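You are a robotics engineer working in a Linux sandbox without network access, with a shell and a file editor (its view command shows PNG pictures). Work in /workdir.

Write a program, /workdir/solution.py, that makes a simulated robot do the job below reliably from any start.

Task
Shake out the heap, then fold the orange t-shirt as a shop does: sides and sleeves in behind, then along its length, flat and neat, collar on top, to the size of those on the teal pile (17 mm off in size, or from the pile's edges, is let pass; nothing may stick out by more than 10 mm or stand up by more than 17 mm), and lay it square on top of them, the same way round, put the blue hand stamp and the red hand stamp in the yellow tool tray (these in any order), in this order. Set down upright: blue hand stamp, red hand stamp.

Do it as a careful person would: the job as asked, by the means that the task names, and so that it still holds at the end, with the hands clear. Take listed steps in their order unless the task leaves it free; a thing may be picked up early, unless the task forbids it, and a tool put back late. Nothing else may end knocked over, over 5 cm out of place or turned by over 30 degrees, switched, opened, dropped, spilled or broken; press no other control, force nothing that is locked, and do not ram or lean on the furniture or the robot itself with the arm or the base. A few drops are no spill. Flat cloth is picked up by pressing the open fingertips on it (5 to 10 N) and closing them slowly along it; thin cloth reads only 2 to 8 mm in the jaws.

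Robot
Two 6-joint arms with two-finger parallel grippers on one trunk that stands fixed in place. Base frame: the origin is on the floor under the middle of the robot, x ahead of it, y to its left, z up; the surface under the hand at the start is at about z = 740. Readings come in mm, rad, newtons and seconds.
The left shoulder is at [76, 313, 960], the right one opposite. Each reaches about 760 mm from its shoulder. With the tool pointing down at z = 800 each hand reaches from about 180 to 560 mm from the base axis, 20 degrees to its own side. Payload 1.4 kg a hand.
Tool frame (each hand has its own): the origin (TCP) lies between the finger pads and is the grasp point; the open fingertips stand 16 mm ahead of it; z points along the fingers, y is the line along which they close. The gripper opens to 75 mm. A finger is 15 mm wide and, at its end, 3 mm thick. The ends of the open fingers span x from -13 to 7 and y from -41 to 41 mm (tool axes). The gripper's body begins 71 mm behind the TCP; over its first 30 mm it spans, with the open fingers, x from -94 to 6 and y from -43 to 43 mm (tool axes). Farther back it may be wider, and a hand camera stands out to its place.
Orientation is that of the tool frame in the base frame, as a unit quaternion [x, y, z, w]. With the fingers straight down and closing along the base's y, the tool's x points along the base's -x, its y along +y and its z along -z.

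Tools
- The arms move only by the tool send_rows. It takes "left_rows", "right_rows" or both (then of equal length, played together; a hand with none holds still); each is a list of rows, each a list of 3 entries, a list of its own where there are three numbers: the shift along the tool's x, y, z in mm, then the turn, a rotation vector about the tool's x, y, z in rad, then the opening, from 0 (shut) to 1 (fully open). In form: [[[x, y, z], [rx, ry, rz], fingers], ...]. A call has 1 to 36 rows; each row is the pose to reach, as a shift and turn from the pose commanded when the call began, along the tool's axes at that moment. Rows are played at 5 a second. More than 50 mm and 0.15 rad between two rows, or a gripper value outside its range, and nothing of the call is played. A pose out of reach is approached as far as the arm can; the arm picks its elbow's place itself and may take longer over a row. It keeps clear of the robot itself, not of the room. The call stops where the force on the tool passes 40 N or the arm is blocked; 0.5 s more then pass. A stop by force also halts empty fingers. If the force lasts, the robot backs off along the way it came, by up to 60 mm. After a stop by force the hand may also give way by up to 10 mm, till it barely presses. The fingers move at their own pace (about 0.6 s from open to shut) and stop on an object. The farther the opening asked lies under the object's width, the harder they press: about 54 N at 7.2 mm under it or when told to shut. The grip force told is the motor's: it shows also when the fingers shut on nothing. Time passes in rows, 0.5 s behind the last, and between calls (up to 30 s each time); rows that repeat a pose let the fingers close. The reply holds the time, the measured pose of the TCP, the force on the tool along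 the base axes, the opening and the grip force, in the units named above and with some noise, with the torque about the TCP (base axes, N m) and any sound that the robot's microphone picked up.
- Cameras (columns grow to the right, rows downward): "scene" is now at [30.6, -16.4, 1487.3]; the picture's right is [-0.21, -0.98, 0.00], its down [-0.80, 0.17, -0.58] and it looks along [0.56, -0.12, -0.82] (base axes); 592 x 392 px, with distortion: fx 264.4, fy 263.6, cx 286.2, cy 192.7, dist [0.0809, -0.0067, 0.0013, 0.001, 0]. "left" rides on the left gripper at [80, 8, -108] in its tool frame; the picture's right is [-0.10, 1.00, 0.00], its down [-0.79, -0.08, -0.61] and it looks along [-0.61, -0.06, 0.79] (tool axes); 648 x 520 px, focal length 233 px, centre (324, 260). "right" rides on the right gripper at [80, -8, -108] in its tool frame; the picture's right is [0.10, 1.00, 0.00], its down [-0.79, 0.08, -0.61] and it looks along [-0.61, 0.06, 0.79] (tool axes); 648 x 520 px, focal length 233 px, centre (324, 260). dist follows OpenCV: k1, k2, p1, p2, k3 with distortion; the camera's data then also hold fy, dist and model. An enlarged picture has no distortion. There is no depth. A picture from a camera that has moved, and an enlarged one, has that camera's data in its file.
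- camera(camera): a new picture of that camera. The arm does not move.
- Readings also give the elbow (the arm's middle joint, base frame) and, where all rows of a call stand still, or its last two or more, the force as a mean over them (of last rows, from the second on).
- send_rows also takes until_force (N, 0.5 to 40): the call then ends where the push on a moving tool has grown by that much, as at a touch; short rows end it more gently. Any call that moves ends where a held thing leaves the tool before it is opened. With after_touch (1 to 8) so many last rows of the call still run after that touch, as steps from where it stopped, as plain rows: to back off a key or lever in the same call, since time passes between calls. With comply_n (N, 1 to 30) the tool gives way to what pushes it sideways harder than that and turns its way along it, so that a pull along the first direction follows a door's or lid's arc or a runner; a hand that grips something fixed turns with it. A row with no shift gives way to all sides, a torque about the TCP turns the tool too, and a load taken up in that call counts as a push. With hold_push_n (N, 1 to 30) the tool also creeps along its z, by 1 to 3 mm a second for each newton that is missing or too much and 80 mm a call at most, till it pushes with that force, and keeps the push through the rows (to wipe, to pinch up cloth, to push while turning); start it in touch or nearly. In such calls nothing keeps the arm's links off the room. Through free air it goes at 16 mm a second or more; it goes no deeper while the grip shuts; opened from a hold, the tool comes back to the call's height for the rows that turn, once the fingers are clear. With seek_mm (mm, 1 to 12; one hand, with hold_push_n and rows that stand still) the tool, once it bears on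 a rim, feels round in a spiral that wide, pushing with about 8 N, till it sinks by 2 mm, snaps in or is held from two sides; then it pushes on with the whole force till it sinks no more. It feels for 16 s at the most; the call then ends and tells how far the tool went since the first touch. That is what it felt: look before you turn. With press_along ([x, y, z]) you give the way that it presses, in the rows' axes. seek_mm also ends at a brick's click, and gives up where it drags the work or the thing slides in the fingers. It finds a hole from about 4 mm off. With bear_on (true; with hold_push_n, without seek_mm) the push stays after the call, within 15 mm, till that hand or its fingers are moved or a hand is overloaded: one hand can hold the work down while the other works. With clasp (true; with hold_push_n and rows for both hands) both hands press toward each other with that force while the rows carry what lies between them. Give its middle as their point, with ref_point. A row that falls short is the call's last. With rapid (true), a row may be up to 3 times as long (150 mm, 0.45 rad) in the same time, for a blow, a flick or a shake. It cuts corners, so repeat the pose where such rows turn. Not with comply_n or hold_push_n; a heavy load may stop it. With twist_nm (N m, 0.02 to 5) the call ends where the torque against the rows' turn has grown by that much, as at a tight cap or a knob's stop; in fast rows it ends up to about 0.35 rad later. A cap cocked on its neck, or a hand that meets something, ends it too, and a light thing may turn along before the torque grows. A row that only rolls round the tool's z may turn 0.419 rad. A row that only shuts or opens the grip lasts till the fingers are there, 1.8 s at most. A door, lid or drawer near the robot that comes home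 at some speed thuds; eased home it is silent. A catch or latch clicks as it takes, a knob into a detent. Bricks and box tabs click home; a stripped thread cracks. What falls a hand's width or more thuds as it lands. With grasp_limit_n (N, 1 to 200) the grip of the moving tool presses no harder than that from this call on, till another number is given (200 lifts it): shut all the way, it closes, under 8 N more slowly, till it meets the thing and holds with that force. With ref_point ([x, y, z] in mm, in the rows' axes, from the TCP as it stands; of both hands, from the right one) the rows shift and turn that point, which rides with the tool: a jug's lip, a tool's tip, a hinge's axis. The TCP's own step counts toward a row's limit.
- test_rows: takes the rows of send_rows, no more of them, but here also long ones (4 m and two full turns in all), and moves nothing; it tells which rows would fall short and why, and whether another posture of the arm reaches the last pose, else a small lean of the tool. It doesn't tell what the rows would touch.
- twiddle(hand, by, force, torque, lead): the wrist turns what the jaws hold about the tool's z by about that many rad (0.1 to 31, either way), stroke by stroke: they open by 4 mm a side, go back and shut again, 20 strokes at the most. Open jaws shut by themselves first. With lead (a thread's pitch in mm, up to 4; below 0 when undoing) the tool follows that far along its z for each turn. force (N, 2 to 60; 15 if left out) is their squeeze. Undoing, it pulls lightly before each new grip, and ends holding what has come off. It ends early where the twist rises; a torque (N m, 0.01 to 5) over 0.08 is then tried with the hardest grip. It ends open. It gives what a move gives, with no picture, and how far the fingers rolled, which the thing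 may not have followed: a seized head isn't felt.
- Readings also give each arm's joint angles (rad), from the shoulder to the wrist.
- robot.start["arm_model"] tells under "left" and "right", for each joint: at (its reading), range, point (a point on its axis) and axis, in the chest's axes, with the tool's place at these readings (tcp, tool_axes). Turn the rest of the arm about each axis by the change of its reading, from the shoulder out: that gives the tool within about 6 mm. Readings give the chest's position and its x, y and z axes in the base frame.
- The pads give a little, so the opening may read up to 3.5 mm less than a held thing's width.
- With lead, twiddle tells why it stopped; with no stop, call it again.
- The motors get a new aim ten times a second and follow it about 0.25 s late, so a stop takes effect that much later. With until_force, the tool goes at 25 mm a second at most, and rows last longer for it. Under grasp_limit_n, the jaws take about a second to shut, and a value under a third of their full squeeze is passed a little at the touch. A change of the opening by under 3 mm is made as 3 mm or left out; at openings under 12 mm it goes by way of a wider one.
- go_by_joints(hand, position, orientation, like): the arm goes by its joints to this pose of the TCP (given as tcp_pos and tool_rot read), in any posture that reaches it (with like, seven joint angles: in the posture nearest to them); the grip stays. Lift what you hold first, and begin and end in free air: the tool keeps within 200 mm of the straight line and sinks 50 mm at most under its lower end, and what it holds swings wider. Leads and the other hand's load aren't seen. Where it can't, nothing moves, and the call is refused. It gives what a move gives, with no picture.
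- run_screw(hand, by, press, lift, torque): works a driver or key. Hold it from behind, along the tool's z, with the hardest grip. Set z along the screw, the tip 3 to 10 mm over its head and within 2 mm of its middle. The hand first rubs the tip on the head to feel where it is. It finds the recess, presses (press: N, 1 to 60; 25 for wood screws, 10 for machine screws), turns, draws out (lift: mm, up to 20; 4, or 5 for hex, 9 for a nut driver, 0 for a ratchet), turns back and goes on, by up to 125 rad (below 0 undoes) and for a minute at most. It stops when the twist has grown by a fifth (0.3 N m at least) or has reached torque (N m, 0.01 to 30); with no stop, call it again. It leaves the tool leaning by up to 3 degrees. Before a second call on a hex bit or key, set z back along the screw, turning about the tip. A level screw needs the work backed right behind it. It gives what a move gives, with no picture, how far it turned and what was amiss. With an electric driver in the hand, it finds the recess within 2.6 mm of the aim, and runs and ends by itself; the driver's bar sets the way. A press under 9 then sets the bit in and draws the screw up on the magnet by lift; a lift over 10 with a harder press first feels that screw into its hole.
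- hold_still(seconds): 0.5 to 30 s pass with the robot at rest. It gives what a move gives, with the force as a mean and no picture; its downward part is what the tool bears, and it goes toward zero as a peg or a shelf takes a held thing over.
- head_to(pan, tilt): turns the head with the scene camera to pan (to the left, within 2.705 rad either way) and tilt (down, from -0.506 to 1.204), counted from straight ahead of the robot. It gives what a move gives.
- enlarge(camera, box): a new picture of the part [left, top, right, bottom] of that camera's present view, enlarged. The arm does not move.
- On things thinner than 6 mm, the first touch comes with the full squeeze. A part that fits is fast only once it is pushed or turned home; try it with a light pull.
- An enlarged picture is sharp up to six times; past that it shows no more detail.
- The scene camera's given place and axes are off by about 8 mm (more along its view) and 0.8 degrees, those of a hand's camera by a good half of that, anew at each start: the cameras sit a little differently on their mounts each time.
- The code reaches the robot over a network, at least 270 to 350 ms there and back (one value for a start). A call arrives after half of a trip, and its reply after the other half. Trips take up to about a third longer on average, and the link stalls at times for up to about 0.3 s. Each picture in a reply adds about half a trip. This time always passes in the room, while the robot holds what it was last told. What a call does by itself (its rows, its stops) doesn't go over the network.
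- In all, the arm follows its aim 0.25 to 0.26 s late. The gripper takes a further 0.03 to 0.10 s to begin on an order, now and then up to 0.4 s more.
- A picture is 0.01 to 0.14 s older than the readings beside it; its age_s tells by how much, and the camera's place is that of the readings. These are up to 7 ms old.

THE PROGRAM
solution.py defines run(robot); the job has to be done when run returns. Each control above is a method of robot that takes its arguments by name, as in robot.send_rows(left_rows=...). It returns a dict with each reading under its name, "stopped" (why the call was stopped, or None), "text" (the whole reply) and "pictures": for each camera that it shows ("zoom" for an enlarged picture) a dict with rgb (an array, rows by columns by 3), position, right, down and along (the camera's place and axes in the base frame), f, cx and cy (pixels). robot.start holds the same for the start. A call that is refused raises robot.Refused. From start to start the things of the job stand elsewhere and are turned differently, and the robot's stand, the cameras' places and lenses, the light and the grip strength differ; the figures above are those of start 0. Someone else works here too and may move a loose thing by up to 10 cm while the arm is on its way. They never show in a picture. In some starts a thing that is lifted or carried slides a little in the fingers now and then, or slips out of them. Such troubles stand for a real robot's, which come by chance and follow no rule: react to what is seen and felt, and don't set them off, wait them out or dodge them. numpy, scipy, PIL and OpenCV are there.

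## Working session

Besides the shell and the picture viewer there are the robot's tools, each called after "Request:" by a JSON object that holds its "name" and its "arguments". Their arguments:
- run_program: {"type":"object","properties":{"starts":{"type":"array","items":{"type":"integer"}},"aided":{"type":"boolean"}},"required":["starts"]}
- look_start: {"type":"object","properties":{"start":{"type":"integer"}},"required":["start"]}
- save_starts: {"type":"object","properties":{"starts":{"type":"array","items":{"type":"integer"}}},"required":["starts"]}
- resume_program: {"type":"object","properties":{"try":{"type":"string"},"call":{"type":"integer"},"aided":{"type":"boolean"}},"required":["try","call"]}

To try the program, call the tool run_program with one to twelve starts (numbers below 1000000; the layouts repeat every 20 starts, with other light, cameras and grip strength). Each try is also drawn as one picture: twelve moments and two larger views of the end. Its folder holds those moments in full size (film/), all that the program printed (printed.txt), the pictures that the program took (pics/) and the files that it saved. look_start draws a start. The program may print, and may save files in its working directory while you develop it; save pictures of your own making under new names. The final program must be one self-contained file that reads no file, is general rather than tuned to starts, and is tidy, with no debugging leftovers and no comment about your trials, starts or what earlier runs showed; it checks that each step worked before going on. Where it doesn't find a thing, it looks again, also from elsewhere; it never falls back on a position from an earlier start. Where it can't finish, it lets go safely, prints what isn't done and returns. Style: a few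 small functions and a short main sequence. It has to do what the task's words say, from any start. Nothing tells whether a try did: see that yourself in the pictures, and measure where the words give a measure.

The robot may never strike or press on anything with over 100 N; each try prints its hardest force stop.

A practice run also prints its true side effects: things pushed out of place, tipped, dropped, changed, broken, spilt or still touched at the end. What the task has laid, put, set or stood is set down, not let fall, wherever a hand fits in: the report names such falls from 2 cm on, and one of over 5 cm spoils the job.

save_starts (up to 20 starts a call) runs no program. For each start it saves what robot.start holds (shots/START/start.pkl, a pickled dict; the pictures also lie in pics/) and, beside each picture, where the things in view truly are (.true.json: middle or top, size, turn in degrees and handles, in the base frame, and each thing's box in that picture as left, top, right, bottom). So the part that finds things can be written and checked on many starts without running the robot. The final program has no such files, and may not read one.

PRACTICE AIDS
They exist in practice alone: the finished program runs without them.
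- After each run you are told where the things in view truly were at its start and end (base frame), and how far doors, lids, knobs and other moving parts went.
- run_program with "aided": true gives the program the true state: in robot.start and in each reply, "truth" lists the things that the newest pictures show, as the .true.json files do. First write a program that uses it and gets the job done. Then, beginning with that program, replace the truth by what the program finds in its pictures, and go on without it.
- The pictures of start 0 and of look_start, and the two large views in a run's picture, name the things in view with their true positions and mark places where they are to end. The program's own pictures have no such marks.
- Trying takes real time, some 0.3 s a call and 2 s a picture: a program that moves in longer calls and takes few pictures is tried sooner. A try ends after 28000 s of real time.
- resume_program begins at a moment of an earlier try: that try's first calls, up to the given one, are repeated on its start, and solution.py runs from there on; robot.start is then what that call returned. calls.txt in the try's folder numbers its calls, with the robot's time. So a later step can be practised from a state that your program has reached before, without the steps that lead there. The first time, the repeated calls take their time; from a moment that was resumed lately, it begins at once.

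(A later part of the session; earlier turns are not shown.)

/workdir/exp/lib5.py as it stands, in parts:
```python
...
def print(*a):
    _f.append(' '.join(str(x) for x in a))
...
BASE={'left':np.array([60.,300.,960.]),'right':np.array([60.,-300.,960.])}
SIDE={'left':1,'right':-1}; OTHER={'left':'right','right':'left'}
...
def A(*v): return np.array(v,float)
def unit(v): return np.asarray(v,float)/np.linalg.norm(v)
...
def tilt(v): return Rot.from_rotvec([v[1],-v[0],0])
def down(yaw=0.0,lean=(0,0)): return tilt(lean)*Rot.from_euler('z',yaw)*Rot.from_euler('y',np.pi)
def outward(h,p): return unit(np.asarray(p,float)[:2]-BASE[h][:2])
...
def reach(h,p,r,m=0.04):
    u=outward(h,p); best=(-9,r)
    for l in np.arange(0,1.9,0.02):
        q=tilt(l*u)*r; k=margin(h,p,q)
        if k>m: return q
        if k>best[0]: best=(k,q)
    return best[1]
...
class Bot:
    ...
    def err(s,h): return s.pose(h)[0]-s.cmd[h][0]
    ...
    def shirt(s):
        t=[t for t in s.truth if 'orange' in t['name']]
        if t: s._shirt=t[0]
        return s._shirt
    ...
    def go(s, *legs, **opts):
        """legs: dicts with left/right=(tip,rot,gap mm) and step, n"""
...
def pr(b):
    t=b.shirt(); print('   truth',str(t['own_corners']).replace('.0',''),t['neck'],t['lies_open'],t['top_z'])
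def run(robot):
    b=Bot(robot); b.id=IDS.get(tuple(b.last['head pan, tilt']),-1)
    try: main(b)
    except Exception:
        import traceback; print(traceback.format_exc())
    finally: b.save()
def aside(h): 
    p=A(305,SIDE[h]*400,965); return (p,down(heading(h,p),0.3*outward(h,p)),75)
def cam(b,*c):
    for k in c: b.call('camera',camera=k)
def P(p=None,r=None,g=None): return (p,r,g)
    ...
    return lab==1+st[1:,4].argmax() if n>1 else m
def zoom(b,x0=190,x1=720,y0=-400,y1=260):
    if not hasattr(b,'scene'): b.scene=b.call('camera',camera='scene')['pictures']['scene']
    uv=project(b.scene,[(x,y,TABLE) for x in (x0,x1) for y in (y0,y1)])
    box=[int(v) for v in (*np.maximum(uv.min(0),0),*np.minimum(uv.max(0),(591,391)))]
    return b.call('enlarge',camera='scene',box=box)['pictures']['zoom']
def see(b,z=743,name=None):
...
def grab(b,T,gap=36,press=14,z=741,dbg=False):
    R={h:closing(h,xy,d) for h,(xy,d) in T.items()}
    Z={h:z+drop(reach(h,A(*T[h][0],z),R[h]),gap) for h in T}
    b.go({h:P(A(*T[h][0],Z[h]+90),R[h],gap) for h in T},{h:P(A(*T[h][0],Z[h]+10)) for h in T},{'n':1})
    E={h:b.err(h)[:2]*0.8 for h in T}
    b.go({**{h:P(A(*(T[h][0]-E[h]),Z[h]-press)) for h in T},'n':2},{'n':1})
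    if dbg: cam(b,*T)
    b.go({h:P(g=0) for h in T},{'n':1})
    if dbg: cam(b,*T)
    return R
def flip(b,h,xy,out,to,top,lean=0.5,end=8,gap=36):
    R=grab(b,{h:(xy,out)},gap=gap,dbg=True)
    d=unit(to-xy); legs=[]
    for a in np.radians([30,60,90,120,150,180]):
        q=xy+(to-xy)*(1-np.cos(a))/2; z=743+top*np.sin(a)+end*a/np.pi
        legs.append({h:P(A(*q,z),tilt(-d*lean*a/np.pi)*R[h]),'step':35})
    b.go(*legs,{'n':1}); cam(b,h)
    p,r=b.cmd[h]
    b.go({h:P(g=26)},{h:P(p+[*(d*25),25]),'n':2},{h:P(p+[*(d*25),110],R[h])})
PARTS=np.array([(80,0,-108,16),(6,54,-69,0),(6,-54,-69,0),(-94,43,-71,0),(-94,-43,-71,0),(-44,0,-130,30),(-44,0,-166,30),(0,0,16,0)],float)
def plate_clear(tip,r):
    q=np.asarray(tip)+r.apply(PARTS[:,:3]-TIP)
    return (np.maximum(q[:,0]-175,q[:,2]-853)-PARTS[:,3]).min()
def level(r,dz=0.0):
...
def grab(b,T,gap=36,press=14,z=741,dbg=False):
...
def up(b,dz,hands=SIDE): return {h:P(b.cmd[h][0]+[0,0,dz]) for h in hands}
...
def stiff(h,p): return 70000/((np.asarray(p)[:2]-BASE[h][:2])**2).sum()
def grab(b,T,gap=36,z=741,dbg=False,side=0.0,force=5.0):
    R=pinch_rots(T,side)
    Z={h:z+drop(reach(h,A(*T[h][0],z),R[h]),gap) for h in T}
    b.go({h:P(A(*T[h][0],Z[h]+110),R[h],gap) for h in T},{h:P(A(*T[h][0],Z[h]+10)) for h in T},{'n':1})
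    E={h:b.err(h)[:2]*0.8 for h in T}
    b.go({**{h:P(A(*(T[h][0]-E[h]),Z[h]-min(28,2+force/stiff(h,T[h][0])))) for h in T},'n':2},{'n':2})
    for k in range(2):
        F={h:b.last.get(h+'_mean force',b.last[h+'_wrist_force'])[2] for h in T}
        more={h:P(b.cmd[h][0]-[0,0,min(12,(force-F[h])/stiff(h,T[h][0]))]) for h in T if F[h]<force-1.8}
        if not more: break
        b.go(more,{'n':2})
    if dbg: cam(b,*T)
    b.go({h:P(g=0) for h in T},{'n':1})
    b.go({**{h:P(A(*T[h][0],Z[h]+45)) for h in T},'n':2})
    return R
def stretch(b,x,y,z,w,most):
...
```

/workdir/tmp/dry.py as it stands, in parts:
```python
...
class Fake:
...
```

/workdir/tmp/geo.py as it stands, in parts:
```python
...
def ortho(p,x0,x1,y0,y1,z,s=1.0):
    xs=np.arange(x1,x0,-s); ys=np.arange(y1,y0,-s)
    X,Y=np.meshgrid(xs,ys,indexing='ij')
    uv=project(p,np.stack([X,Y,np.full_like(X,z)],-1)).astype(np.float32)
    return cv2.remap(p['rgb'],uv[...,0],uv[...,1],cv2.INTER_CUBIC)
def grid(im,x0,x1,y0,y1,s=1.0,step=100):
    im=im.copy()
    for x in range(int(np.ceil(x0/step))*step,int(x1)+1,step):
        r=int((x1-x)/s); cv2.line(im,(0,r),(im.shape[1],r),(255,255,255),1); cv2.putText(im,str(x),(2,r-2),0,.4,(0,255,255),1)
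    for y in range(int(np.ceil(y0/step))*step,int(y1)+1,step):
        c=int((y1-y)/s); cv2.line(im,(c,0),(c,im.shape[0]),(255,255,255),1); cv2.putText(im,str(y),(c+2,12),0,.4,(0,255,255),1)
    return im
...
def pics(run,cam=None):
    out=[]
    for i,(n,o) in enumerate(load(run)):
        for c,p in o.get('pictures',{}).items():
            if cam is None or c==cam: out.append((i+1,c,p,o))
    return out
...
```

View /workdir/tmp/s.png

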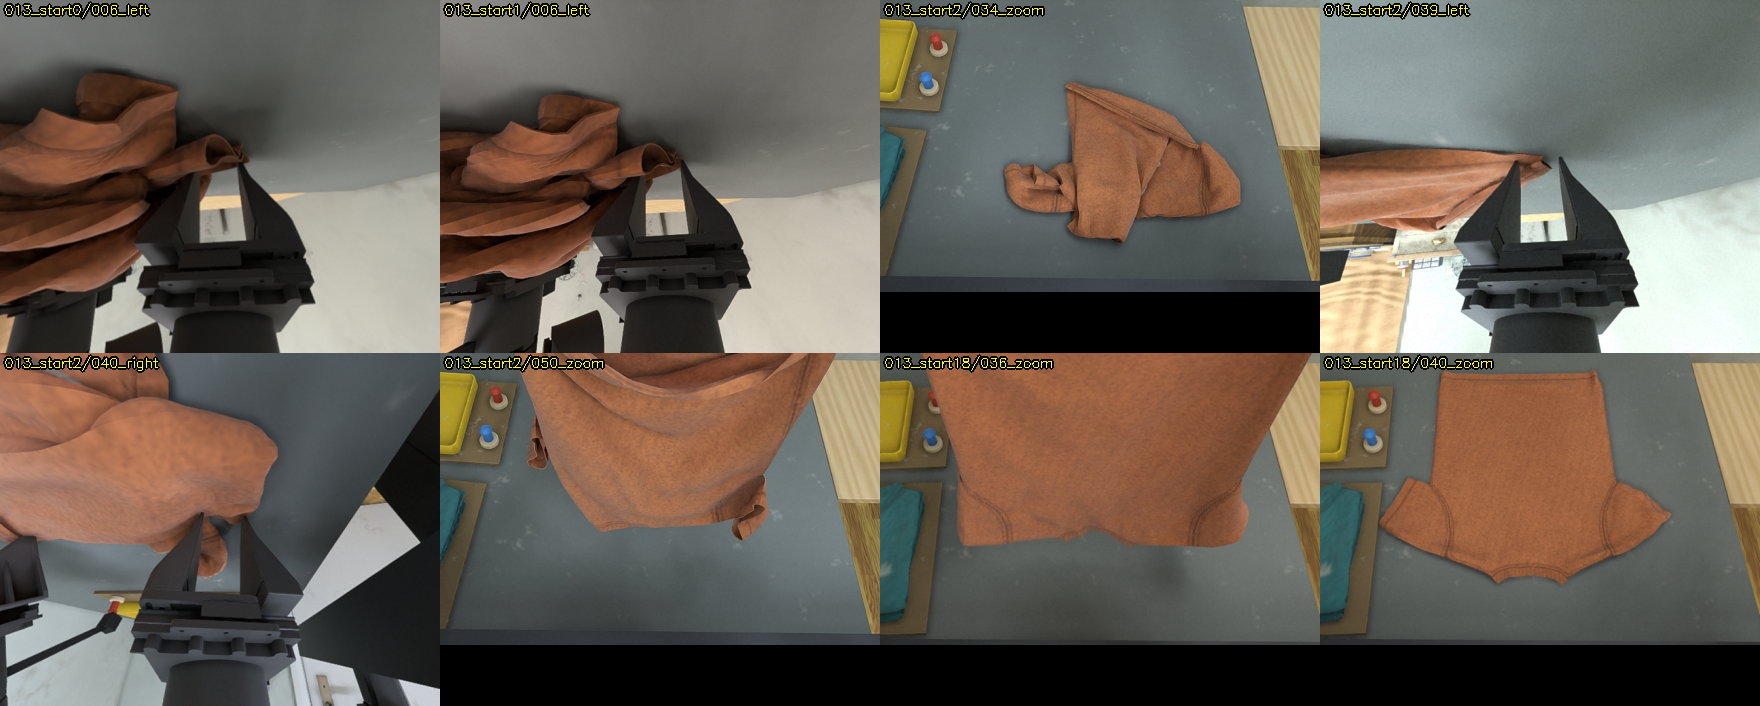

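```bash
cd /workdir; python3 - <<'E'
import sys; sys.path.insert(0,'tmp')
from geo import *
i,c,p,o=pics('013_start18','zoom')[-1]
cv2.imwrite('tmp/o.png',grid(ortho(p,220,760,-330,280,743,0.7),220,760,-330,280,0.7,50)[...,::-1])
import re,glob
rows=[]
for f in glob.glob('runs/01[13]_*/log.txt')+glob.glob('runs/010_*/log.txt'):
    last={}
    for l in open(f):
        m=re.match(r'\s+(left|right) cmd \[(.*?)\] z \[(.*?)\] err \[(.*?)\] F \[(.*?)\] gap ([\d.]+)',l)
        if not m: continue
        h=m[1]; c,z,e,F=[np.array(m[k].split(),float) for k in (2,3,4,5)]; g=float(m[6])
        if c[2]<738 and g>20 and h in last and last[h][0][2]>745:
            d=c[:2]-[60,300 if h=='left' else -300]; r=np.hypot(*d); u=d/r; net=(c+e-last[h][0])[:2]
            rows.append((r,e[2],F[2],net@u,u[0]*net[1]-u[1]*net[0],e[:2]@u,last[h][1][:2]@u,c[2]+e[2],-z[2]))
        last[h]=(c,e)
rows=np.array(rows); np.set_printoptions(precision=1,suppress=True)
print('r depth F netrad nettan errrad hoverrad z cos')
for a in range(150,700,50):
    s=rows[(rows[:,0]>a)&(rows[:,0]<=a+50)]
    if len(s): print(len(s),s.mean(0),s.std(0)[2:8])
E
```

```text
r depth F netrad nettan errrad hoverrad z cos
16 [185.1  10.9  18.3   1.2   0.5   2.6   2.  742.7   1. ] [8.3 1.1 0.7 1.8 1.3 0.9]
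1 [229.2  17.3  15.1   3.2   0.5   7.2   5.3 744.3   1. ] [0. 0. 0. 0. 0. 0.]
3 [329.9  16.3   9.9   4.8  -1.3   8.8   4.5 746.6   1. ] [1.4 1.8 0.5 1.8 0.7 3.2]
3 [353.4  18.8  10.2  28.7  29.4  10.1   2.4 747.1   1. ] [ 3.  35.8 42.9  5.4  1.8  3.6]
5 [414.   14.8   7.8   2.1  -0.8   5.2   3.6 741.6   1. ] [0.6 0.5 0.8 0.8 1.  0.6]
20 [475.   16.6   6.1   2.2  -0.1   3.3   1.4 742.1   1. ] [2.  2.  1.7 1.8 2.7 0.8]
5 [521.4  18.    5.1   3.5   1.7   5.    2.  743.6   1. ] [1.9 2.2 0.5 1.1 1.8 1.3]
3 [571.   28.    6.5   8.9   1.3  12.    3.7 746.3   0.9] [1.2 0.8 1.2 0.6 0.7 1.4]
18 [615.7  26.5   3.8  22.2  -3.9  12.   -0.3 750.9   0.9] [ 1.9 45.4 16.1  6.5  2.1  4.2]
```

View /workdir/tmp/o.png

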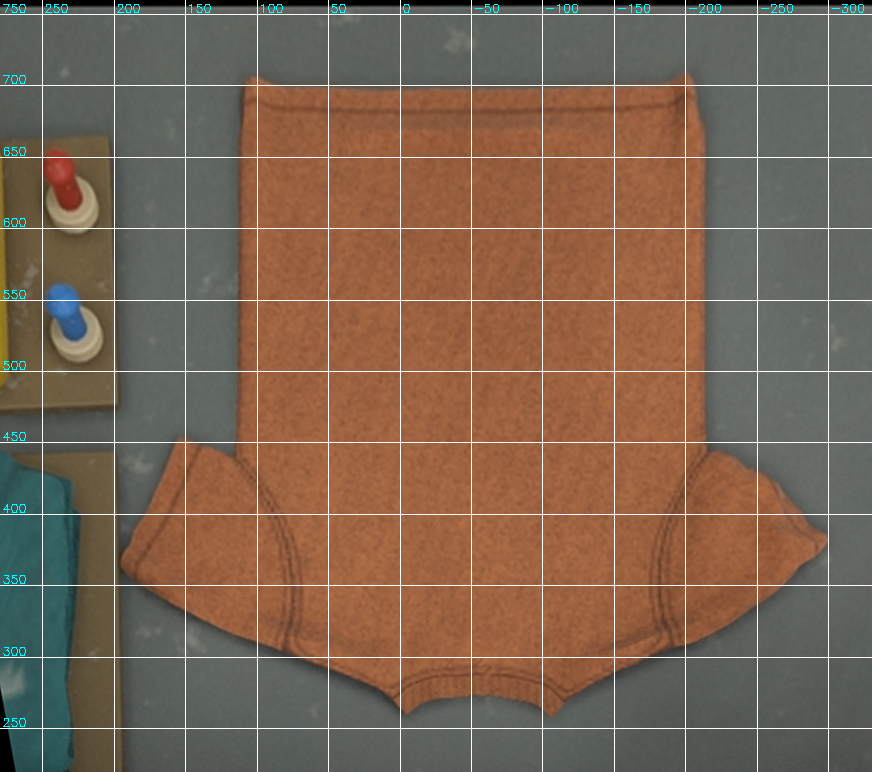

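```bash
cd /workdir; python3 - <<'E'
s=open('exp/lib5.py').read()
s=s.replace("""    E={h:b.err(h)[:2]*0.8 for h in T}
    b.go({**{h:P(A(*(T[h][0]-E[h]),Z[h]-min""","""    E={h:b.err(h)[:2]*0.8+outward(h,T[h][0])*(2+0.075*max(0,np.linalg.norm(T[h][0]-BASE[h][:2])-480)) for h in T}
    b.go({**{h:P(A(*(T[h][0]-E[h]),Z[h]-min""")
s=s.replace("""    b.go({**{h:P(A(*T[h][0],Z[h]+45)) for h in T},'n':2})
""","""    if lift: b.go({**{h:P(A(*T[h][0],Z[h]+lift)) for h in T},'n':2})
""").replace("force=5.0):","force=5.0,lift=45):").replace("def zoom(b,x0=190,x1=720,","def zoom(b,x0=190,x1=760,")
s+='''
def flip(b,h,xy,out,to,top,lean=0.5,end=8,gap=36):
    R=grab(b,{h:(xy,out)},gap=gap,lift=0)
    d=unit(to-xy); legs=[]
    for a in np.radians([30,60,90,120,150,180]):
        q=xy+(to-xy)*(1-np.cos(a))/2; z=743+top*np.sin(a)+end*a/np.pi+(8 if a<1.6 else 0)
        legs.append({h:P(A(*q,z),tilt(-d*lean*a/np.pi)*R[h]),'step':35})
    b.go(*legs,{'n':1})
    p,r=b.cmd[h]
    b.go({h:P(g=26)},{h:P(p+[*(d*15),30]),'n':2},{h:P(p+[*(d*15),110],R[h])})
def top(b,h,x,y,z=960):
    b.go({h:P(A(x,y,z),down(0),75)},{'n':1}); cam(b,h)
'''
open('exp/lib5.py','w').write(s)
E
cat exp/lib5.py > solution.py; cat >> solution.py <<'E'
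OFF=A(8,13)
def edges(v,x0,x1):
    o=v.outline+OFF; s=o[(o[:,0]>x0)&(o[:,0]<x1)]; m=s[:,1].mean()
    return np.median(s[s[:,1]>m,1]),np.median(s[s[:,1]<m,1])
def ends(v,y0,y1):
    o=v.outline+OFF; s=o[(o[:,1]>y0)&(o[:,1]<y1)]; m=s[:,0].mean()
    return np.median(s[s[:,0]>m,0]),np.median(s[s[:,0]<m,0])
def main(b):
    flip(b,'left',A(412,179),A(0.42,0.91),A(420,-61),85)
    flip(b,'right',A(696,-187),A(0.2,-1),A(670,-85),40)
    b.go({h:aside(h) for h in SIDE}); v=see(b)
    c=A(*b.shirt()['own_corners'][0][:2])
    flip(b,'left',c-A(8,9),A(0.3,1),A(698,2),40)
    b.go({'left':aside('left')})
    flip(b,'right',A(412,-247),A(0.5,-0.85),A(412,-19),85)
    b.go({h:aside(h) for h in SIDE}); v=see(b)
    L,R=edges(v,630,660); print(L,R,edges(v,320,420))
    T={'left':(A(ends(v,L-35,L-10)[0]-12,L-12),A(0,1)),'right':(A(ends(v,R+10,R+35)[0]-12,R+12),A(0,-1))}
    Q=grab(b,T,gap=40,side=0.12,lift=0,dbg=True,z=742)
    L2,R2=edges(v,320,420); x0=690; x1=312; legs=[]
    for a in np.radians([20,45,70,90,110,135,160,180]):
        t=(1-np.cos(a))/2
        legs.append({h:P(A(T[h][0][0]+(x1-T[h][0][0])*t,T[h][0][1]+(y-T[h][0][1])*t,750+150*np.sin(a)+18*t),down(0,(0.35,-0.2*SIDE[h]))) for h,y in (('left',L2-14),('right',R2+14))})
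    b.go(*legs,{'n':1}); cam(b,'left')
    b.go({h:P(g=26) for h in SIDE},{**{h:P(b.cmd[h][0]+[0,SIDE[h]*5,35]) for h in SIDE},'n':2},up(b,120),{h:aside(h) for h in SIDE}); v=see(b,z=755)
E
cat > tmp/d2.py <<'E'
exec(open('/workdir/tmp/dry.py').read())
f=Fake(18); f.truth=[dict(own_corners=[[680,115,741],[311,-259,741],[414,-203,741],[239,-307,741]],centre=[316,-252,772],name='orange',neck=0,lies_open=0,top_z=0)]
f.start['truth']=f.truth
for h in S.SIDE:
    p,r,g=S.aside(h); r=S.reach(h,p,r)
    for o in (f.start,f.o): o[h+'_tcp_pos']=(p-r.apply(S.TIP)).tolist(); o[h+'_tool_rot']=r.as_quat().tolist()
class V: outline=np.array([(x,y) for x in range(262,698) for y in (42,-142)]+[(x,y) for x in (262,698) for y in range(-142,42)],float)
S.see=lambda b,**k:V; S.zoom=lambda b:None; S.Bot.save=lambda s:None
S.run(f); print(f.t,[l for l in S._f if '!!' in l or 'Trace' in l or 'cost' in l])
E
python3 tmp/d2.py
```

```text
call 9 row 6 ARMS -99 [420. -76. 861.] [670. -85. 751.]
call 10 row 2 ARMS -102 [420. -76. 861.] [666. -70. 781.]
call 11 row 0 ARMS -25 [415. -54. 866.] [650. -85. 866.]
call 15 left row 5 [696.   9. 770.] plate 357 cam z 770 margin 0.05
call 15 left row 6 [698.   2. 751.] plate 356 cam z 741 margin 0.05
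call 15 left row 7 [698.   2. 751.] plate 356 cam z 741 margin 0.05
call 16 left row 0 [698.   2. 751.] plate 356 cam z 741 margin 0.05
call 16 left row 1 [700.  -5. 766.] plate 356 cam z 754 margin 0.05
call 16 left row 2 [702. -13. 781.] plate 356 cam z 767 margin 0.04
59.3 ['Traceback (most recent call last):\n  File "/workdir/solution.py", line 106, in run\n    try: main(b)\n         ~~~~^^^\n  File "/workdir/solution.py", line 342, in main\n    Q=grab(b,T,gap=40,side=0.12,lift=0,dbg=True,z=742)\n  File "/workdir/solution.py", line 292, in grab\n    R=pinch_rots(T,side)\n  File "/workdir/solution.py", line 287, in pinch_rots\n    best=min(((l[0]+r[0]+0.05*max(0,15-arms_clear((A(*T[\'left\'][0],745),l[2]),(A(*T[\'right\'][0],745),r[2]))),i,j) for i,l in enumerate(O[\'left\']) for j,r in enumerate(O[\'right\'])))\nValueError: min() iterable argument is empty\n']
```

```bash
cd /workdir; ls; ls runs exp tmp; cat exp/lib5.py
```

```text
exp
pics
runs
shots
solution.py
start0
tmp
exp:
kin.py
lib0.py
lib1.py
lib2.py
lib3.py
lib4.py
lib5.py

runs:
002_start1
003_start0
004_start0
004_start1
004_start12
004_start9
005_start0
005_start1
005_start10
005_start11
005_start13
005_start2
005_start3
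005_start4
005_start5
005_start6
005_start7
005_start8
006_start10
007_start1
008_start10
009_start10
010_start10
011_start0
011_start1
011_start12
011_start15
011_start18
011_start2
011_start3
011_start4
011_start5
011_start6
011_start7
011_start9
012_start1
013_start0
013_start1
013_start12
013_start15
013_start18
013_start2
013_start3
013_start9

tmp:
batch.sh
d1.py
d2.py
dry.py
fitarm.py
fitplate.py
geo.py
last.sh
o.png
s.png
sheet.py
sheet0.png
sheet1.png
import time, pickle, builtins
_f=[]
def print(*a):
    _f.append(' '.join(str(x) for x in a))
IDS={(-0.211, 0.956): 0, (0.01, 1.068): 1, (-0.028, 1.075): 2, (-0.047, 1.068): 3, (-0.017, 1.005): 4, (-0.058, 1.014): 5, (-0.12, 0.981): 6, (-0.124, 1.077): 7, (0.026, 1.114): 8, (0.003, 1.066): 9, (-0.021, 1.049): 10, (-0.105, 1.086): 11, (0.028, 1.187): 12, (0.131, 1.072): 13, (0.028, 1.077): 14, (-0.206, 1.157): 15, (-0.01, 1.075): 16, (-0.141, 1.052): 17, (-0.127, 1.201): 18, (-0.077, 1.075): 19}
import numpy as np, cv2
np.set_printoptions(precision=1,suppress=True,linewidth=200)
from scipy import ndimage
from scipy.spatial.transform import Rotation as Rot
BASE={'left':np.array([60.,300.,960.]),'right':np.array([60.,-300.,960.])}
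SIDE={'left':1,'right':-1}; OTHER={'left':'right','right':'left'}
TABLE=740.0; TIP=np.array([-2.,0,16])
def A(*v): return np.array(v,float)
def unit(v): return np.asarray(v,float)/np.linalg.norm(v)
def margin(hand,tip,r):
    x,y,z=r.as_matrix().T
    w=np.asarray(tip,float)-42*x-182.4*z-BASE[hand]
    q=np.arctan2(w[1],w[0]); best=-9
    for q1 in (q, q-np.sign(q)*np.pi):
        out=np.array([np.cos(q1),np.sin(q1),0]); side=np.array([-out[1],out[0],0])
        q6=np.arcsin(np.clip(z@side,-1,1))
        lean=np.arctan2(z@out,-z[2])
        a=w@out-20-73.7*np.sin(lean); b=w[2]+73.7*np.cos(lean)
        d=np.hypot(a,b); L1,L2=264.0,252.2
        q4=np.pi+0.24-np.arccos(np.clip((L1*L1+L2*L2-d*d)/(2*L1*L2),-1,1))
        q2=np.arctan2(a,b)-np.arccos(np.clip((L1*L1+d*d-L2*L2)/(2*L1*d),-1,1))
        q5=np.pi-lean-q2-q4
        y0=side-z*(z@side)
        q7=np.arctan2(y0@x*-1,y0@y)
        best=max(best,min((514-d)/200,1.536-abs(q5),1.536-abs(q6),2.06-abs(q7),q2+1.536,2.06-q2,2.0-abs(q1),3.054-q4))
    return best
def tilt(v): return Rot.from_rotvec([v[1],-v[0],0])
def down(yaw=0.0,lean=(0,0)): return tilt(lean)*Rot.from_euler('z',yaw)*Rot.from_euler('y',np.pi)
def outward(h,p): return unit(np.asarray(p,float)[:2]-BASE[h][:2])
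def heading(h,p): d=outward(h,p); return np.arctan2(d[1],d[0])
def reach(h,p,r,m=0.04):
    u=outward(h,p); best=(-9,r)
    for l in np.arange(0,1.9,0.02):
        q=tilt(l*u)*r; k=margin(h,p,q)
        if k>m: return q
        if k>best[0]: best=(k,q)
    return best[1]
def closing(h,p,out,lean=(0,0)):
    hd=heading(h,p); return down(hd+(np.arctan2(out[1],out[0])-hd)%np.pi-np.pi/2,lean)
class Bot:
    def __init__(s, robot):
        s.r = robot; s.last = robot.start; s.log = []; s.truth=robot.start.get('truth'); s.tipfix={h:np.zeros(3) for h in SIDE}; s.off=np.zeros(2)
        if 'left_tcp_pos' not in s.last: s.last=robot.hold_still(seconds=0.5)
        s.cmd = {h: s.pose(h) for h in SIDE}; s.want={h:s.cmd[h][1] for h in SIDE}
        s.grip = {h:(75.0 if s.last[h+'_finger_gap']>72 else 0.0 if s.last[h+'_finger_force']>10 else s.last[h+'_finger_gap']) for h in SIDE}
    def pose(s,h):
        r=Rot.from_quat(s.last[h+'_tool_rot']); return A(*s.last[h+'_tcp_pos'])+r.apply(TIP),r
    def err(s,h): return s.pose(h)[0]-s.cmd[h][0]
    def gap(s,h): return s.last[h+'_finger_gap']
    def call(s, name, **k):
        t=time.time()
        o = getattr(s.r, name)(**k)
        if 'left_tcp_pos' in o: s.last = o
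        if o.get('truth'): s.truth=o['truth']
        s.log.append((name, o))
        if name not in('camera','enlarge'): print(f'[{len(s.log)}] {name} real {time.time()-t:.1f}s t={o.get("time")}', [l[:200] for l in o['text'].split('\n') if not l.startswith(('left_','right_','time','chest','head pan','right joints','left joints','taken','stops so'))] or '')
        return o
    def shirt(s):
        t=[t for t in s.truth if 'orange' in t['name']]
        if t: s._shirt=t[0]
        return s._shirt
    def show(s, h):
        o=s.last; p,r=s.cmd[h]
        print('   ',h,'cmd',p.round(0),'z',r.apply([0,0,1]).round(1),'err',s.err(h),'F',A(*o.get(h+'_mean force',o[h+'_wrist_force'])),'gap',o[h+'_finger_gap'],o[h+'_finger_force'])
    def go(s, *legs, **opts):
        """legs: dicts with left/right=(tip,rot,gap mm) and step, n"""
        hands=[h for h in SIDE if any(h in l for l in legs)]; k=3 if opts.get('rapid') else 1
        cur={h:(s.cmd[h][0],s.want[h],s.grip[h]) for h in hands}; rows=[{h:(*s.cmd[h],s.grip[h]) for h in hands}]
        def between(a,b,t): return (a[0]+(b[0]-a[0])*t,a[1]*Rot.from_rotvec((a[1].inv()*b[1]).as_rotvec()*t),b[2])
        def count(a,b,step): return max(int(np.ceil(max(np.linalg.norm(a[h][0]-b[h][0])/step,(a[h][1].inv()*b[h][1]).magnitude()/(0.145*k),1e-6))) for h in hands)
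        for leg in legs:
            to={h:tuple(c if v is None else (np.array(v,float) if i==0 else v) for i,(c,v) in enumerate(zip(cur[h],leg.get(h,(None,)*3)))) for h in hands}
            n=max(leg.get('n',1),count(cur,to,leg.get('step',46)))
            for i in range(1,n+1):
                row={h:between(cur[h],to[h],i/n) for h in hands}
                row={h:(p,reach(h,p,r),g) for h,(p,r,g) in row.items()}
                a=rows[-1]; m=count(a,row,47*k)
                rows+=[{h:between(a[h],row[h],j/m) for h in hands} for j in range(1,m+1)]
            cur=to
        for h in hands: s.want[h]=cur[h][1]
        for a in range(1,len(rows),36):
            args={}
            for h in hands:
                p0,r0=s.cmd[h]; t0=p0-r0.apply(TIP)
                args[h+'_rows']=[[r0.inv().apply(p-r.apply(TIP)-t0).tolist(),(r0.inv()*r).as_rotvec().tolist(),g/75] for p,r,g in (row[h] for row in rows[a:a+36])]
                p,r,g=rows[a:a+36][-1][h]; s.cmd[h]=(p,r); s.grip[h]=g
            o=s.call('send_rows',**args,**opts)
            if 'out of reach' in o['text']: raise RuntimeError('short')
            if o['stopped']:
                for h in hands: s.cmd[h]=s.pose(h); s.want[h]=s.cmd[h][1]
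                break
            o['cmd']={h:(s.cmd[h][0],s.cmd[h][1].as_quat()) for h in SIDE}
        for h in hands: s.show(h)
        return o
    def save(s):
        pickle.dump(s.log,open('log.pkl','wb')); open('log.txt','w').write('\n'.join(_f)+'\n')
def pr(b):
    t=b.shirt(); print('   truth',str(t['own_corners']).replace('.0',''),t['neck'],t['lies_open'],t['top_z'])
def run(robot):
    b=Bot(robot); b.id=IDS.get(tuple(b.last['head pan, tilt']),-1)
    try: main(b)
    except Exception:
        import traceback; print(traceback.format_exc())
    finally: b.save()
def aside(h): 
    p=A(305,SIDE[h]*400,965); return (p,down(heading(h,p),0.3*outward(h,p)),75)
def cam(b,*c):
    for k in c: b.call('camera',camera=k)
def P(p=None,r=None,g=None): return (p,r,g)
def project(p, P):
    d=np.asarray(P,float)-p['position']
    z=np.maximum(d@p['along'],1e-3); x=d@p['right']/z; y=d@p['down']/z
    if p.get('dist') is not None:
        k1,k2,p1,p2,k3=p['dist']; r=x*x+y*y; g=1+k1*r+k2*r*r+k3*r**3
        x,y=x*g+2*p1*x*y+p2*(r+2*x*x), y*g+p1*(r+2*y*y)+2*p2*x*y
    return np.stack([p['cx']+p['f']*x,p['cy']+p.get('fy',p['f'])*y],-1)
def ray(p,u,v):
    return p['along']+p['right']*(u-p['cx'])/p['f']+p['down']*(v-p['cy'])/p.get('fy',p['f'])
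def chroma(rgb):
    l=np.log(cv2.GaussianBlur(rgb.astype(np.float32),(0,0),0.8)+4)
    c=np.stack([l[...,0]-l[...,1],l[...,1]-l[...,2]],-1)
    grey=c[(np.abs(c).max(-1)<0.22)&(l[...,1]>4.0)]
    return c-np.median(grey,0)
def orange(rgb):
    a,b=np.moveaxis(chroma(rgb),-1,0)
    return (a>0.25)&(a>b*1.0)&(a<0.9)&(b>0.03)
class View:
    """top view: row i is x0+i*s, column j is y0+j*s"""
    def __init__(v,p,x0,x1,y0,y1,z,s=2.0):
        v.o=A(x0,y0); v.s=s
        X,Y=np.meshgrid(np.arange(x0,x1,s),np.arange(y0,y1,s),indexing='ij')
        v.uv=project(p,np.stack([X,Y,np.full_like(X,z)],-1)).astype(np.float32); v.p=p
        v.rgb=v.warp(p['rgb']); v.seen=v.warp(np.ones(p['rgb'].shape[:2],np.float32))>0.99
    def warp(v,im): return cv2.remap(im,v.uv[...,0],v.uv[...,1],cv2.INTER_LINEAR)
    def xy(v,ij): return v.o+np.asarray(ij)*v.s
    def ij(v,xy): return (np.asarray(xy)[...,:2]-v.o)/v.s
    def draw(v,name,pts=(),lines=(),k=1.5):
        im=cv2.resize(v.rgb[::-1,::-1,::-1],None,fx=k,fy=k,interpolation=cv2.INTER_CUBIC); H,W=v.rgb.shape[:2]
        def px(q): i,j=v.ij(q); return (int((W-0.5-j)*k),int((H-0.5-i)*k))
        for l in lines: cv2.polylines(im,[np.array([px(q) for q in l])],False,(255,255,0),1)
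        for q in pts: cv2.circle(im,px(q),3,(255,0,0),-1)
        cv2.imwrite(name,im)
def largest(m):
    n,lab,st,_=cv2.connectedComponentsWithStats(m.astype(np.uint8))
    return lab==1+st[1:,4].argmax() if n>1 else m
def zoom(b,x0=190,x1=760,y0=-400,y1=260):
    if not hasattr(b,'scene'): b.scene=b.call('camera',camera='scene')['pictures']['scene']
    uv=project(b.scene,[(x,y,TABLE) for x in (x0,x1) for y in (y0,y1)])
    box=[int(v) for v in (*np.maximum(uv.min(0),0),*np.minimum(uv.max(0),(591,391)))]
    return b.call('enlarge',camera='scene',box=box)['pictures']['zoom']
def see(b,z=743,name=None):
    p=zoom(b); v=View(p,170,780,-420,300,z)
    m=largest(cv2.morphologyEx((v.warp(orange(p['rgb']).astype(np.float32))>0.5).astype(np.uint8),cv2.MORPH_OPEN,np.ones((2,2))))
    v.cloth=m; v.mask=ndimage.binary_fill_holes(m); b.view=v
    c=max(cv2.findContours(v.mask.astype(np.uint8),cv2.RETR_EXTERNAL,cv2.CHAIN_APPROX_NONE)[0],key=len)[:,0,::-1]
    v.outline=v.xy(c); print('   area',v.mask.sum()*4)
    if b.truth: pr(b)
    v.draw(f'see{len(b.log):03d}.png')
    return v
def fit_tips(b,h,p,o):
    """camera shift that puts the fingertips where they are seen"""
    R=Rot.from_quat(o[h+'_tool_rot']); T=A(*o[h+'_tcp_pos']); g=o[h+'_finger_gap']/2
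    grey=cv2.GaussianBlur(p['rgb'].max(-1).astype(np.float32),(0,0),0.8); out=[]
    for sg in (-1,1):
        tip=T+R.apply([4,sg*(g+1),16]); uv=project(p,tip); u,v=np.round(uv).astype(int)
        w=grey[v-25:v+45,u-25:u+26]; thr=(np.percentile(w,8)+np.percentile(w,75))/2
        n,lab=cv2.connectedComponents((w<thr).astype(np.uint8))
        ids=lab[-1][lab[-1]>0]
        if len(ids)==0: continue
        ii,jj=np.nonzero(lab==np.bincount(ids).argmax()); top=ii.min()
        out.append((A(u-25+jj[ii<=top+2].mean(),v-25+top)-uv)*((tip-p['position'])@p['along'])/p['f'])
    d=np.mean(out,0); print('   tips',h,out)
    return R.inv().apply(-(d[0]*p['right']+d[1]*p['down']))
def calibrate(b):
    for h in SIDE:
        b.tipfix[h]=fit_tips(b,h,b.call('camera',camera=h)['pictures'][h],b.last)
def hand_pic(b,h):
    p=dict(b.call('camera',camera=h)['pictures'][h])
    p['position']=p['position']+Rot.from_quat(b.last[h+'_tool_rot']).apply(b.tipfix[h]); return p
def register(b,h,xy,z=743,reach=36,half=70):
    """shift from the scene's top view to the hand's, around xy"""
    p=hand_pic(b,h); v=b.view; c=np.round((xy+b.off)/2)*2; r=half+reach
    w=View(p,c[0]-r,c[0]+r,c[1]-r,c[1]+r,z)
    m=w.warp(orange(p['rgb']).astype(np.float32))
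    u,vv=w.uv[...,0],w.uv[...,1]; gap=b.last[h+'_finger_gap']
    known=w.seen&((vv<212)|((np.abs(u-324)>gap*0.85+25+(vv-212)*1.0)&(vv<340)))
    sign=((2*m-1)*known).astype(np.float32)
    c0=np.round(v.ij(xy)).astype(int); n=half//2
    big=np.pad(v.cloth.astype(np.float32),n)[c0[0]:c0[0]+2*n,c0[1]:c0[1]+2*n]
    g=np.exp(-((np.arange(2*n)-n)/(n*0.7))**2); t=((2*big-1)*np.outer(g,g)).astype(np.float32)
    sc=cv2.matchTemplate(sign,t,cv2.TM_CCORR); nm=cv2.matchTemplate(known.astype(np.float32),np.abs(t),cv2.TM_CCORR)
    I,J=np.meshgrid(*[np.arange(k) for k in sc.shape],indexing='ij'); sh=np.stack([I,J],-1)*2.0-reach
    miss=(nm-sc)/2/np.maximum(nm,0.3*np.abs(t).sum())
    cost=miss+(sh**2).sum(-1)*1.5e-5+(nm<0.3*np.abs(t).sum()); k=np.unravel_index(cost.argmin(),cost.shape)
    shift=c+sh[k]-v.xy(c0); print('   register',h,shift,'miss %.3f'%miss[k])
    w.draw(f'reg{len(b.log):03d}.png',[xy+shift],[v.outline+shift],k=2)
    return shift

def extreme(v,near,d,r=60):
    o=v.outline[np.linalg.norm(v.outline-np.asarray(near)[:2],axis=1)<r]; s=o@d
    return o[s>s.max()-2].mean(0)
def drop(r,gap): return -min(r.apply([x,y,0])[2] for x in (-5,6) for y in (-gap/2,gap/2))
def grab(b,T,gap=36,press=14,z=741,dbg=False):
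    R={h:closing(h,xy,d) for h,(xy,d) in T.items()}
    Z={h:z+drop(reach(h,A(*T[h][0],z),R[h]),gap) for h in T}
    b.go({h:P(A(*T[h][0],Z[h]+90),R[h],gap) for h in T},{h:P(A(*T[h][0],Z[h]+10)) for h in T},{'n':1})
    E={h:b.err(h)[:2]*0.8 for h in T}
    b.go({**{h:P(A(*(T[h][0]-E[h]),Z[h]-press)) for h in T},'n':2},{'n':1})
    if dbg: cam(b,*T)
    b.go({h:P(g=0) for h in T},{'n':1})
    if dbg: cam(b,*T)
    return R
def flip(b,h,xy,out,to,top,lean=0.5,end=8,gap=36):
    R=grab(b,{h:(xy,out)},gap=gap,dbg=True)
    d=unit(to-xy); legs=[]
    for a in np.radians([30,60,90,120,150,180]):
        q=xy+(to-xy)*(1-np.cos(a))/2; z=743+top*np.sin(a)+end*a/np.pi
        legs.append({h:P(A(*q,z),tilt(-d*lean*a/np.pi)*R[h]),'step':35})
    b.go(*legs,{'n':1}); cam(b,h)
    p,r=b.cmd[h]
    b.go({h:P(g=26)},{h:P(p+[*(d*25),25]),'n':2},{h:P(p+[*(d*25),110],R[h])})
PARTS=np.array([(80,0,-108,16),(6,54,-69,0),(6,-54,-69,0),(-94,43,-71,0),(-94,-43,-71,0),(-44,0,-130,30),(-44,0,-166,30),(0,0,16,0)],float)
def plate_clear(tip,r):
    q=np.asarray(tip)+r.apply(PARTS[:,:3]-TIP)
    return (np.maximum(q[:,0]-175,q[:,2]-853)-PARTS[:,3]).min()
def level(r,dz=0.0):
    """rolls the tool about its z till the fingertips stand level"""
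    x,y,z=r.as_matrix().T
    if abs(y[2])<0.06: return r
    for a in sorted(np.arange(-1.6,1.6,0.03),key=abs):
        q=r*Rot.from_rotvec([0,0,a])
        if abs(q.apply([0,1,0])[2])<0.06: return q
def pinch_rot(h,xy,out,z=741):
    a0=np.arctan2(out[1],out[0]); p=A(*xy,z); hd=heading(h,p); u=outward(h,p)
    for da in sorted(np.arange(-1.6,1.6,0.05),key=abs):
        yaw=hd+(a0+da-hd)%np.pi-np.pi/2
        r=reach(h,p,down(yaw),0.08)
        if abs(r.apply([0,1,0])[2])<0.07 and min(plate_clear(p+[0,0,dz],r) for dz in (-15,40))>6: return down(yaw)
    print('   !! no pinch rot',h,xy); return down(hd)
def grab(b,T,gap=36,press=14,z=741,dbg=False):
    R={h:pinch_rot(h,xy,d) for h,(xy,d) in T.items()}
    Z={h:z+drop(reach(h,A(*T[h][0],z),R[h]),gap) for h in T}
    b.go({h:P(A(*T[h][0],Z[h]+110),R[h],gap) for h in T},{h:P(A(*T[h][0],Z[h]+10)) for h in T},{'n':1})
    E={h:b.err(h)[:2]*0.8 for h in T}
    b.go({**{h:P(A(*(T[h][0]-E[h]),Z[h]-press)) for h in T},'n':2},{'n':1})
    if dbg: cam(b,*T)
    b.go({h:P(g=0) for h in T},{'n':1})
    return R
def pair(x,y,w,z,turn=0.0,yaw=0.0,**k):
    e=A(-np.sin(turn),np.cos(turn),0)
    return {**{h:P(A(x,y,z)+SIDE[h]*w/2*e,None if yaw is None else down(turn/2-SIDE[h]*yaw)) for h in SIDE},**k}
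def up(b,dz,hands=SIDE): return {h:P(b.cmd[h][0]+[0,0,dz]) for h in hands}
def let_go(b,away=(0,0),hands=SIDE):
    b.go({h:P(g=40) for h in hands},{**{h:P(b.cmd[h][0]+[*away,40]) for h in hands},'n':2},{h:P(b.cmd[h][0]+[*away,130]) for h in hands},{h:aside(h) for h in hands})
RAD=A(65,78,60,25,30)
def skel(hand,tip,r):
    x,y,z=r.as_matrix().T
    w6=np.asarray(tip,float)-42*x-182.4*z; w=w6-BASE[hand]
    out=np.append(unit(w[:2]),0); lean=np.arctan2(z@out,-z[2])
    w5=w6-73.7*(np.sin(lean)*out-[0,0,np.cos(lean)]); s=BASE[hand]+20*out
    a,b=(w5-s)@out,(w5-s)[2]; d=np.hypot(a,b)
    q2=np.arctan2(a,b)-np.arccos(np.clip((264**2+d*d-252.2**2)/(2*264*d),-1,1))
    e=s+264*(np.sin(q2)*out+[0,0,np.cos(q2)]); f=tip-42*x-95*z
    S=np.array([(e,w5),(w5,w6),(w6,f),(f,tip-25*z),(tip+82*x-124*z,tip+30*x-110*z)])
    return S[:,:1]+(S[:,1:]-S[:,:1])*np.linspace(0,1,8)[:,None]
def arms_clear(L,R):
    a,c=skel('left',*L[:2]),skel('right',*R[:2])
    return (np.linalg.norm(a[:,None,:,None]-c[None,:,None,:],axis=-1).min((2,3))-RAD[:,None]-RAD).min()
def pinch_options(h,xy,out,side=0.0,z=741):
    """(cost, wanted rotation, real rotation); side: lean toward -out"""
    a0=np.arctan2(out[1],out[0]); p=A(*xy,z); hd=heading(h,p); u=outward(h,p); O=[]
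    for da in np.arange(-1.5,1.51,0.1):
        yaw=hd+(a0+da-hd)%np.pi-np.pi/2; f=A(np.cos(yaw),np.sin(yaw)); o=A(np.cos(a0+da),np.sin(a0+da))
        for l in (0,0.25,0.5,0.7):
            w=down(yaw,l*f-side*o); r=reach(h,p,w,0.08); y=r.apply([0,1,0])
            if margin(h,p,r)>0.07 and abs(-y[2]*np.sign(y[:2]@o)-side)<0.07 and min(plate_clear(p+[0,0,dz],r) for dz in (-15,40))>6 and r.apply([82,0,-124])[2]>32:
                O.append((abs(da)+0.3*l,w,r))
    return sorted(O,key=lambda o:o[0])[:14]
def pinch_rots(T,side=0.0):
    O={h:pinch_options(h,xy,d,side) for h,(xy,d) in T.items()}
    if len(T)==1: return {h:O[h][0][1] for h in T}
    best=min(((l[0]+r[0]+0.05*max(0,15-arms_clear((A(*T['left'][0],745),l[2]),(A(*T['right'][0],745),r[2]))),i,j) for i,l in enumerate(O['left']) for j,r in enumerate(O['right'])))
    print('   pinch cost',round(best[0],2))
    return {'left':O['left'][best[1]][1],'right':O['right'][best[2]][1]}
def stiff(h,p): return 70000/((np.asarray(p)[:2]-BASE[h][:2])**2).sum()
def grab(b,T,gap=36,z=741,dbg=False,side=0.0,force=5.0,lift=45):
    R=pinch_rots(T,side)
    Z={h:z+drop(reach(h,A(*T[h][0],z),R[h]),gap) for h in T}
    b.go({h:P(A(*T[h][0],Z[h]+110),R[h],gap) for h in T},{h:P(A(*T[h][0],Z[h]+10)) for h in T},{'n':1})
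    E={h:b.err(h)[:2]*0.8+outward(h,T[h][0])*(2+0.075*max(0,np.linalg.norm(T[h][0]-BASE[h][:2])-480)) for h in T}
    b.go({**{h:P(A(*(T[h][0]-E[h]),Z[h]-min(28,2+force/stiff(h,T[h][0])))) for h in T},'n':2},{'n':2})
    for k in range(2):
        F={h:b.last.get(h+'_mean force',b.last[h+'_wrist_force'])[2] for h in T}
        more={h:P(b.cmd[h][0]-[0,0,min(12,(force-F[h])/stiff(h,T[h][0]))]) for h in T if F[h]<force-1.8}
        if not more: break
        b.go(more,{'n':2})
    if dbg: cam(b,*T)
    b.go({h:P(g=0) for h in T},{'n':1})
    if lift: b.go({**{h:P(A(*T[h][0],Z[h]+lift)) for h in T},'n':2})
    return R
def stretch(b,x,y,z,w,most):
    while w<most:
        w+=30; b.go(pair(x,y,w,z,yaw=None),{'n':1})
        lag=b.err('right')[1]-b.err('left')[1]
        if lag>17: return w-lag+10
    return w

def flip(b,h,xy,out,to,top,lean=0.5,end=8,gap=36):
    R=grab(b,{h:(xy,out)},gap=gap,lift=0)
    d=unit(to-xy); legs=[]
    for a in np.radians([30,60,90,120,150,180]):
        q=xy+(to-xy)*(1-np.cos(a))/2; z=743+top*np.sin(a)+end*a/np.pi+(8 if a<1.6 else 0)
        legs.append({h:P(A(*q,z),tilt(-d*lean*a/np.pi)*R[h]),'step':35})
    b.go(*legs,{'n':1})
    p,r=b.cmd[h]
    b.go({h:P(g=26)},{h:P(p+[*(d*15),30]),'n':2},{h:P(p+[*(d*15),110],R[h])})
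def top(b,h,x,y,z=960):
    b.go({h:P(A(x,y,z),down(0),75)},{'n':1}); cam(b,h)
```

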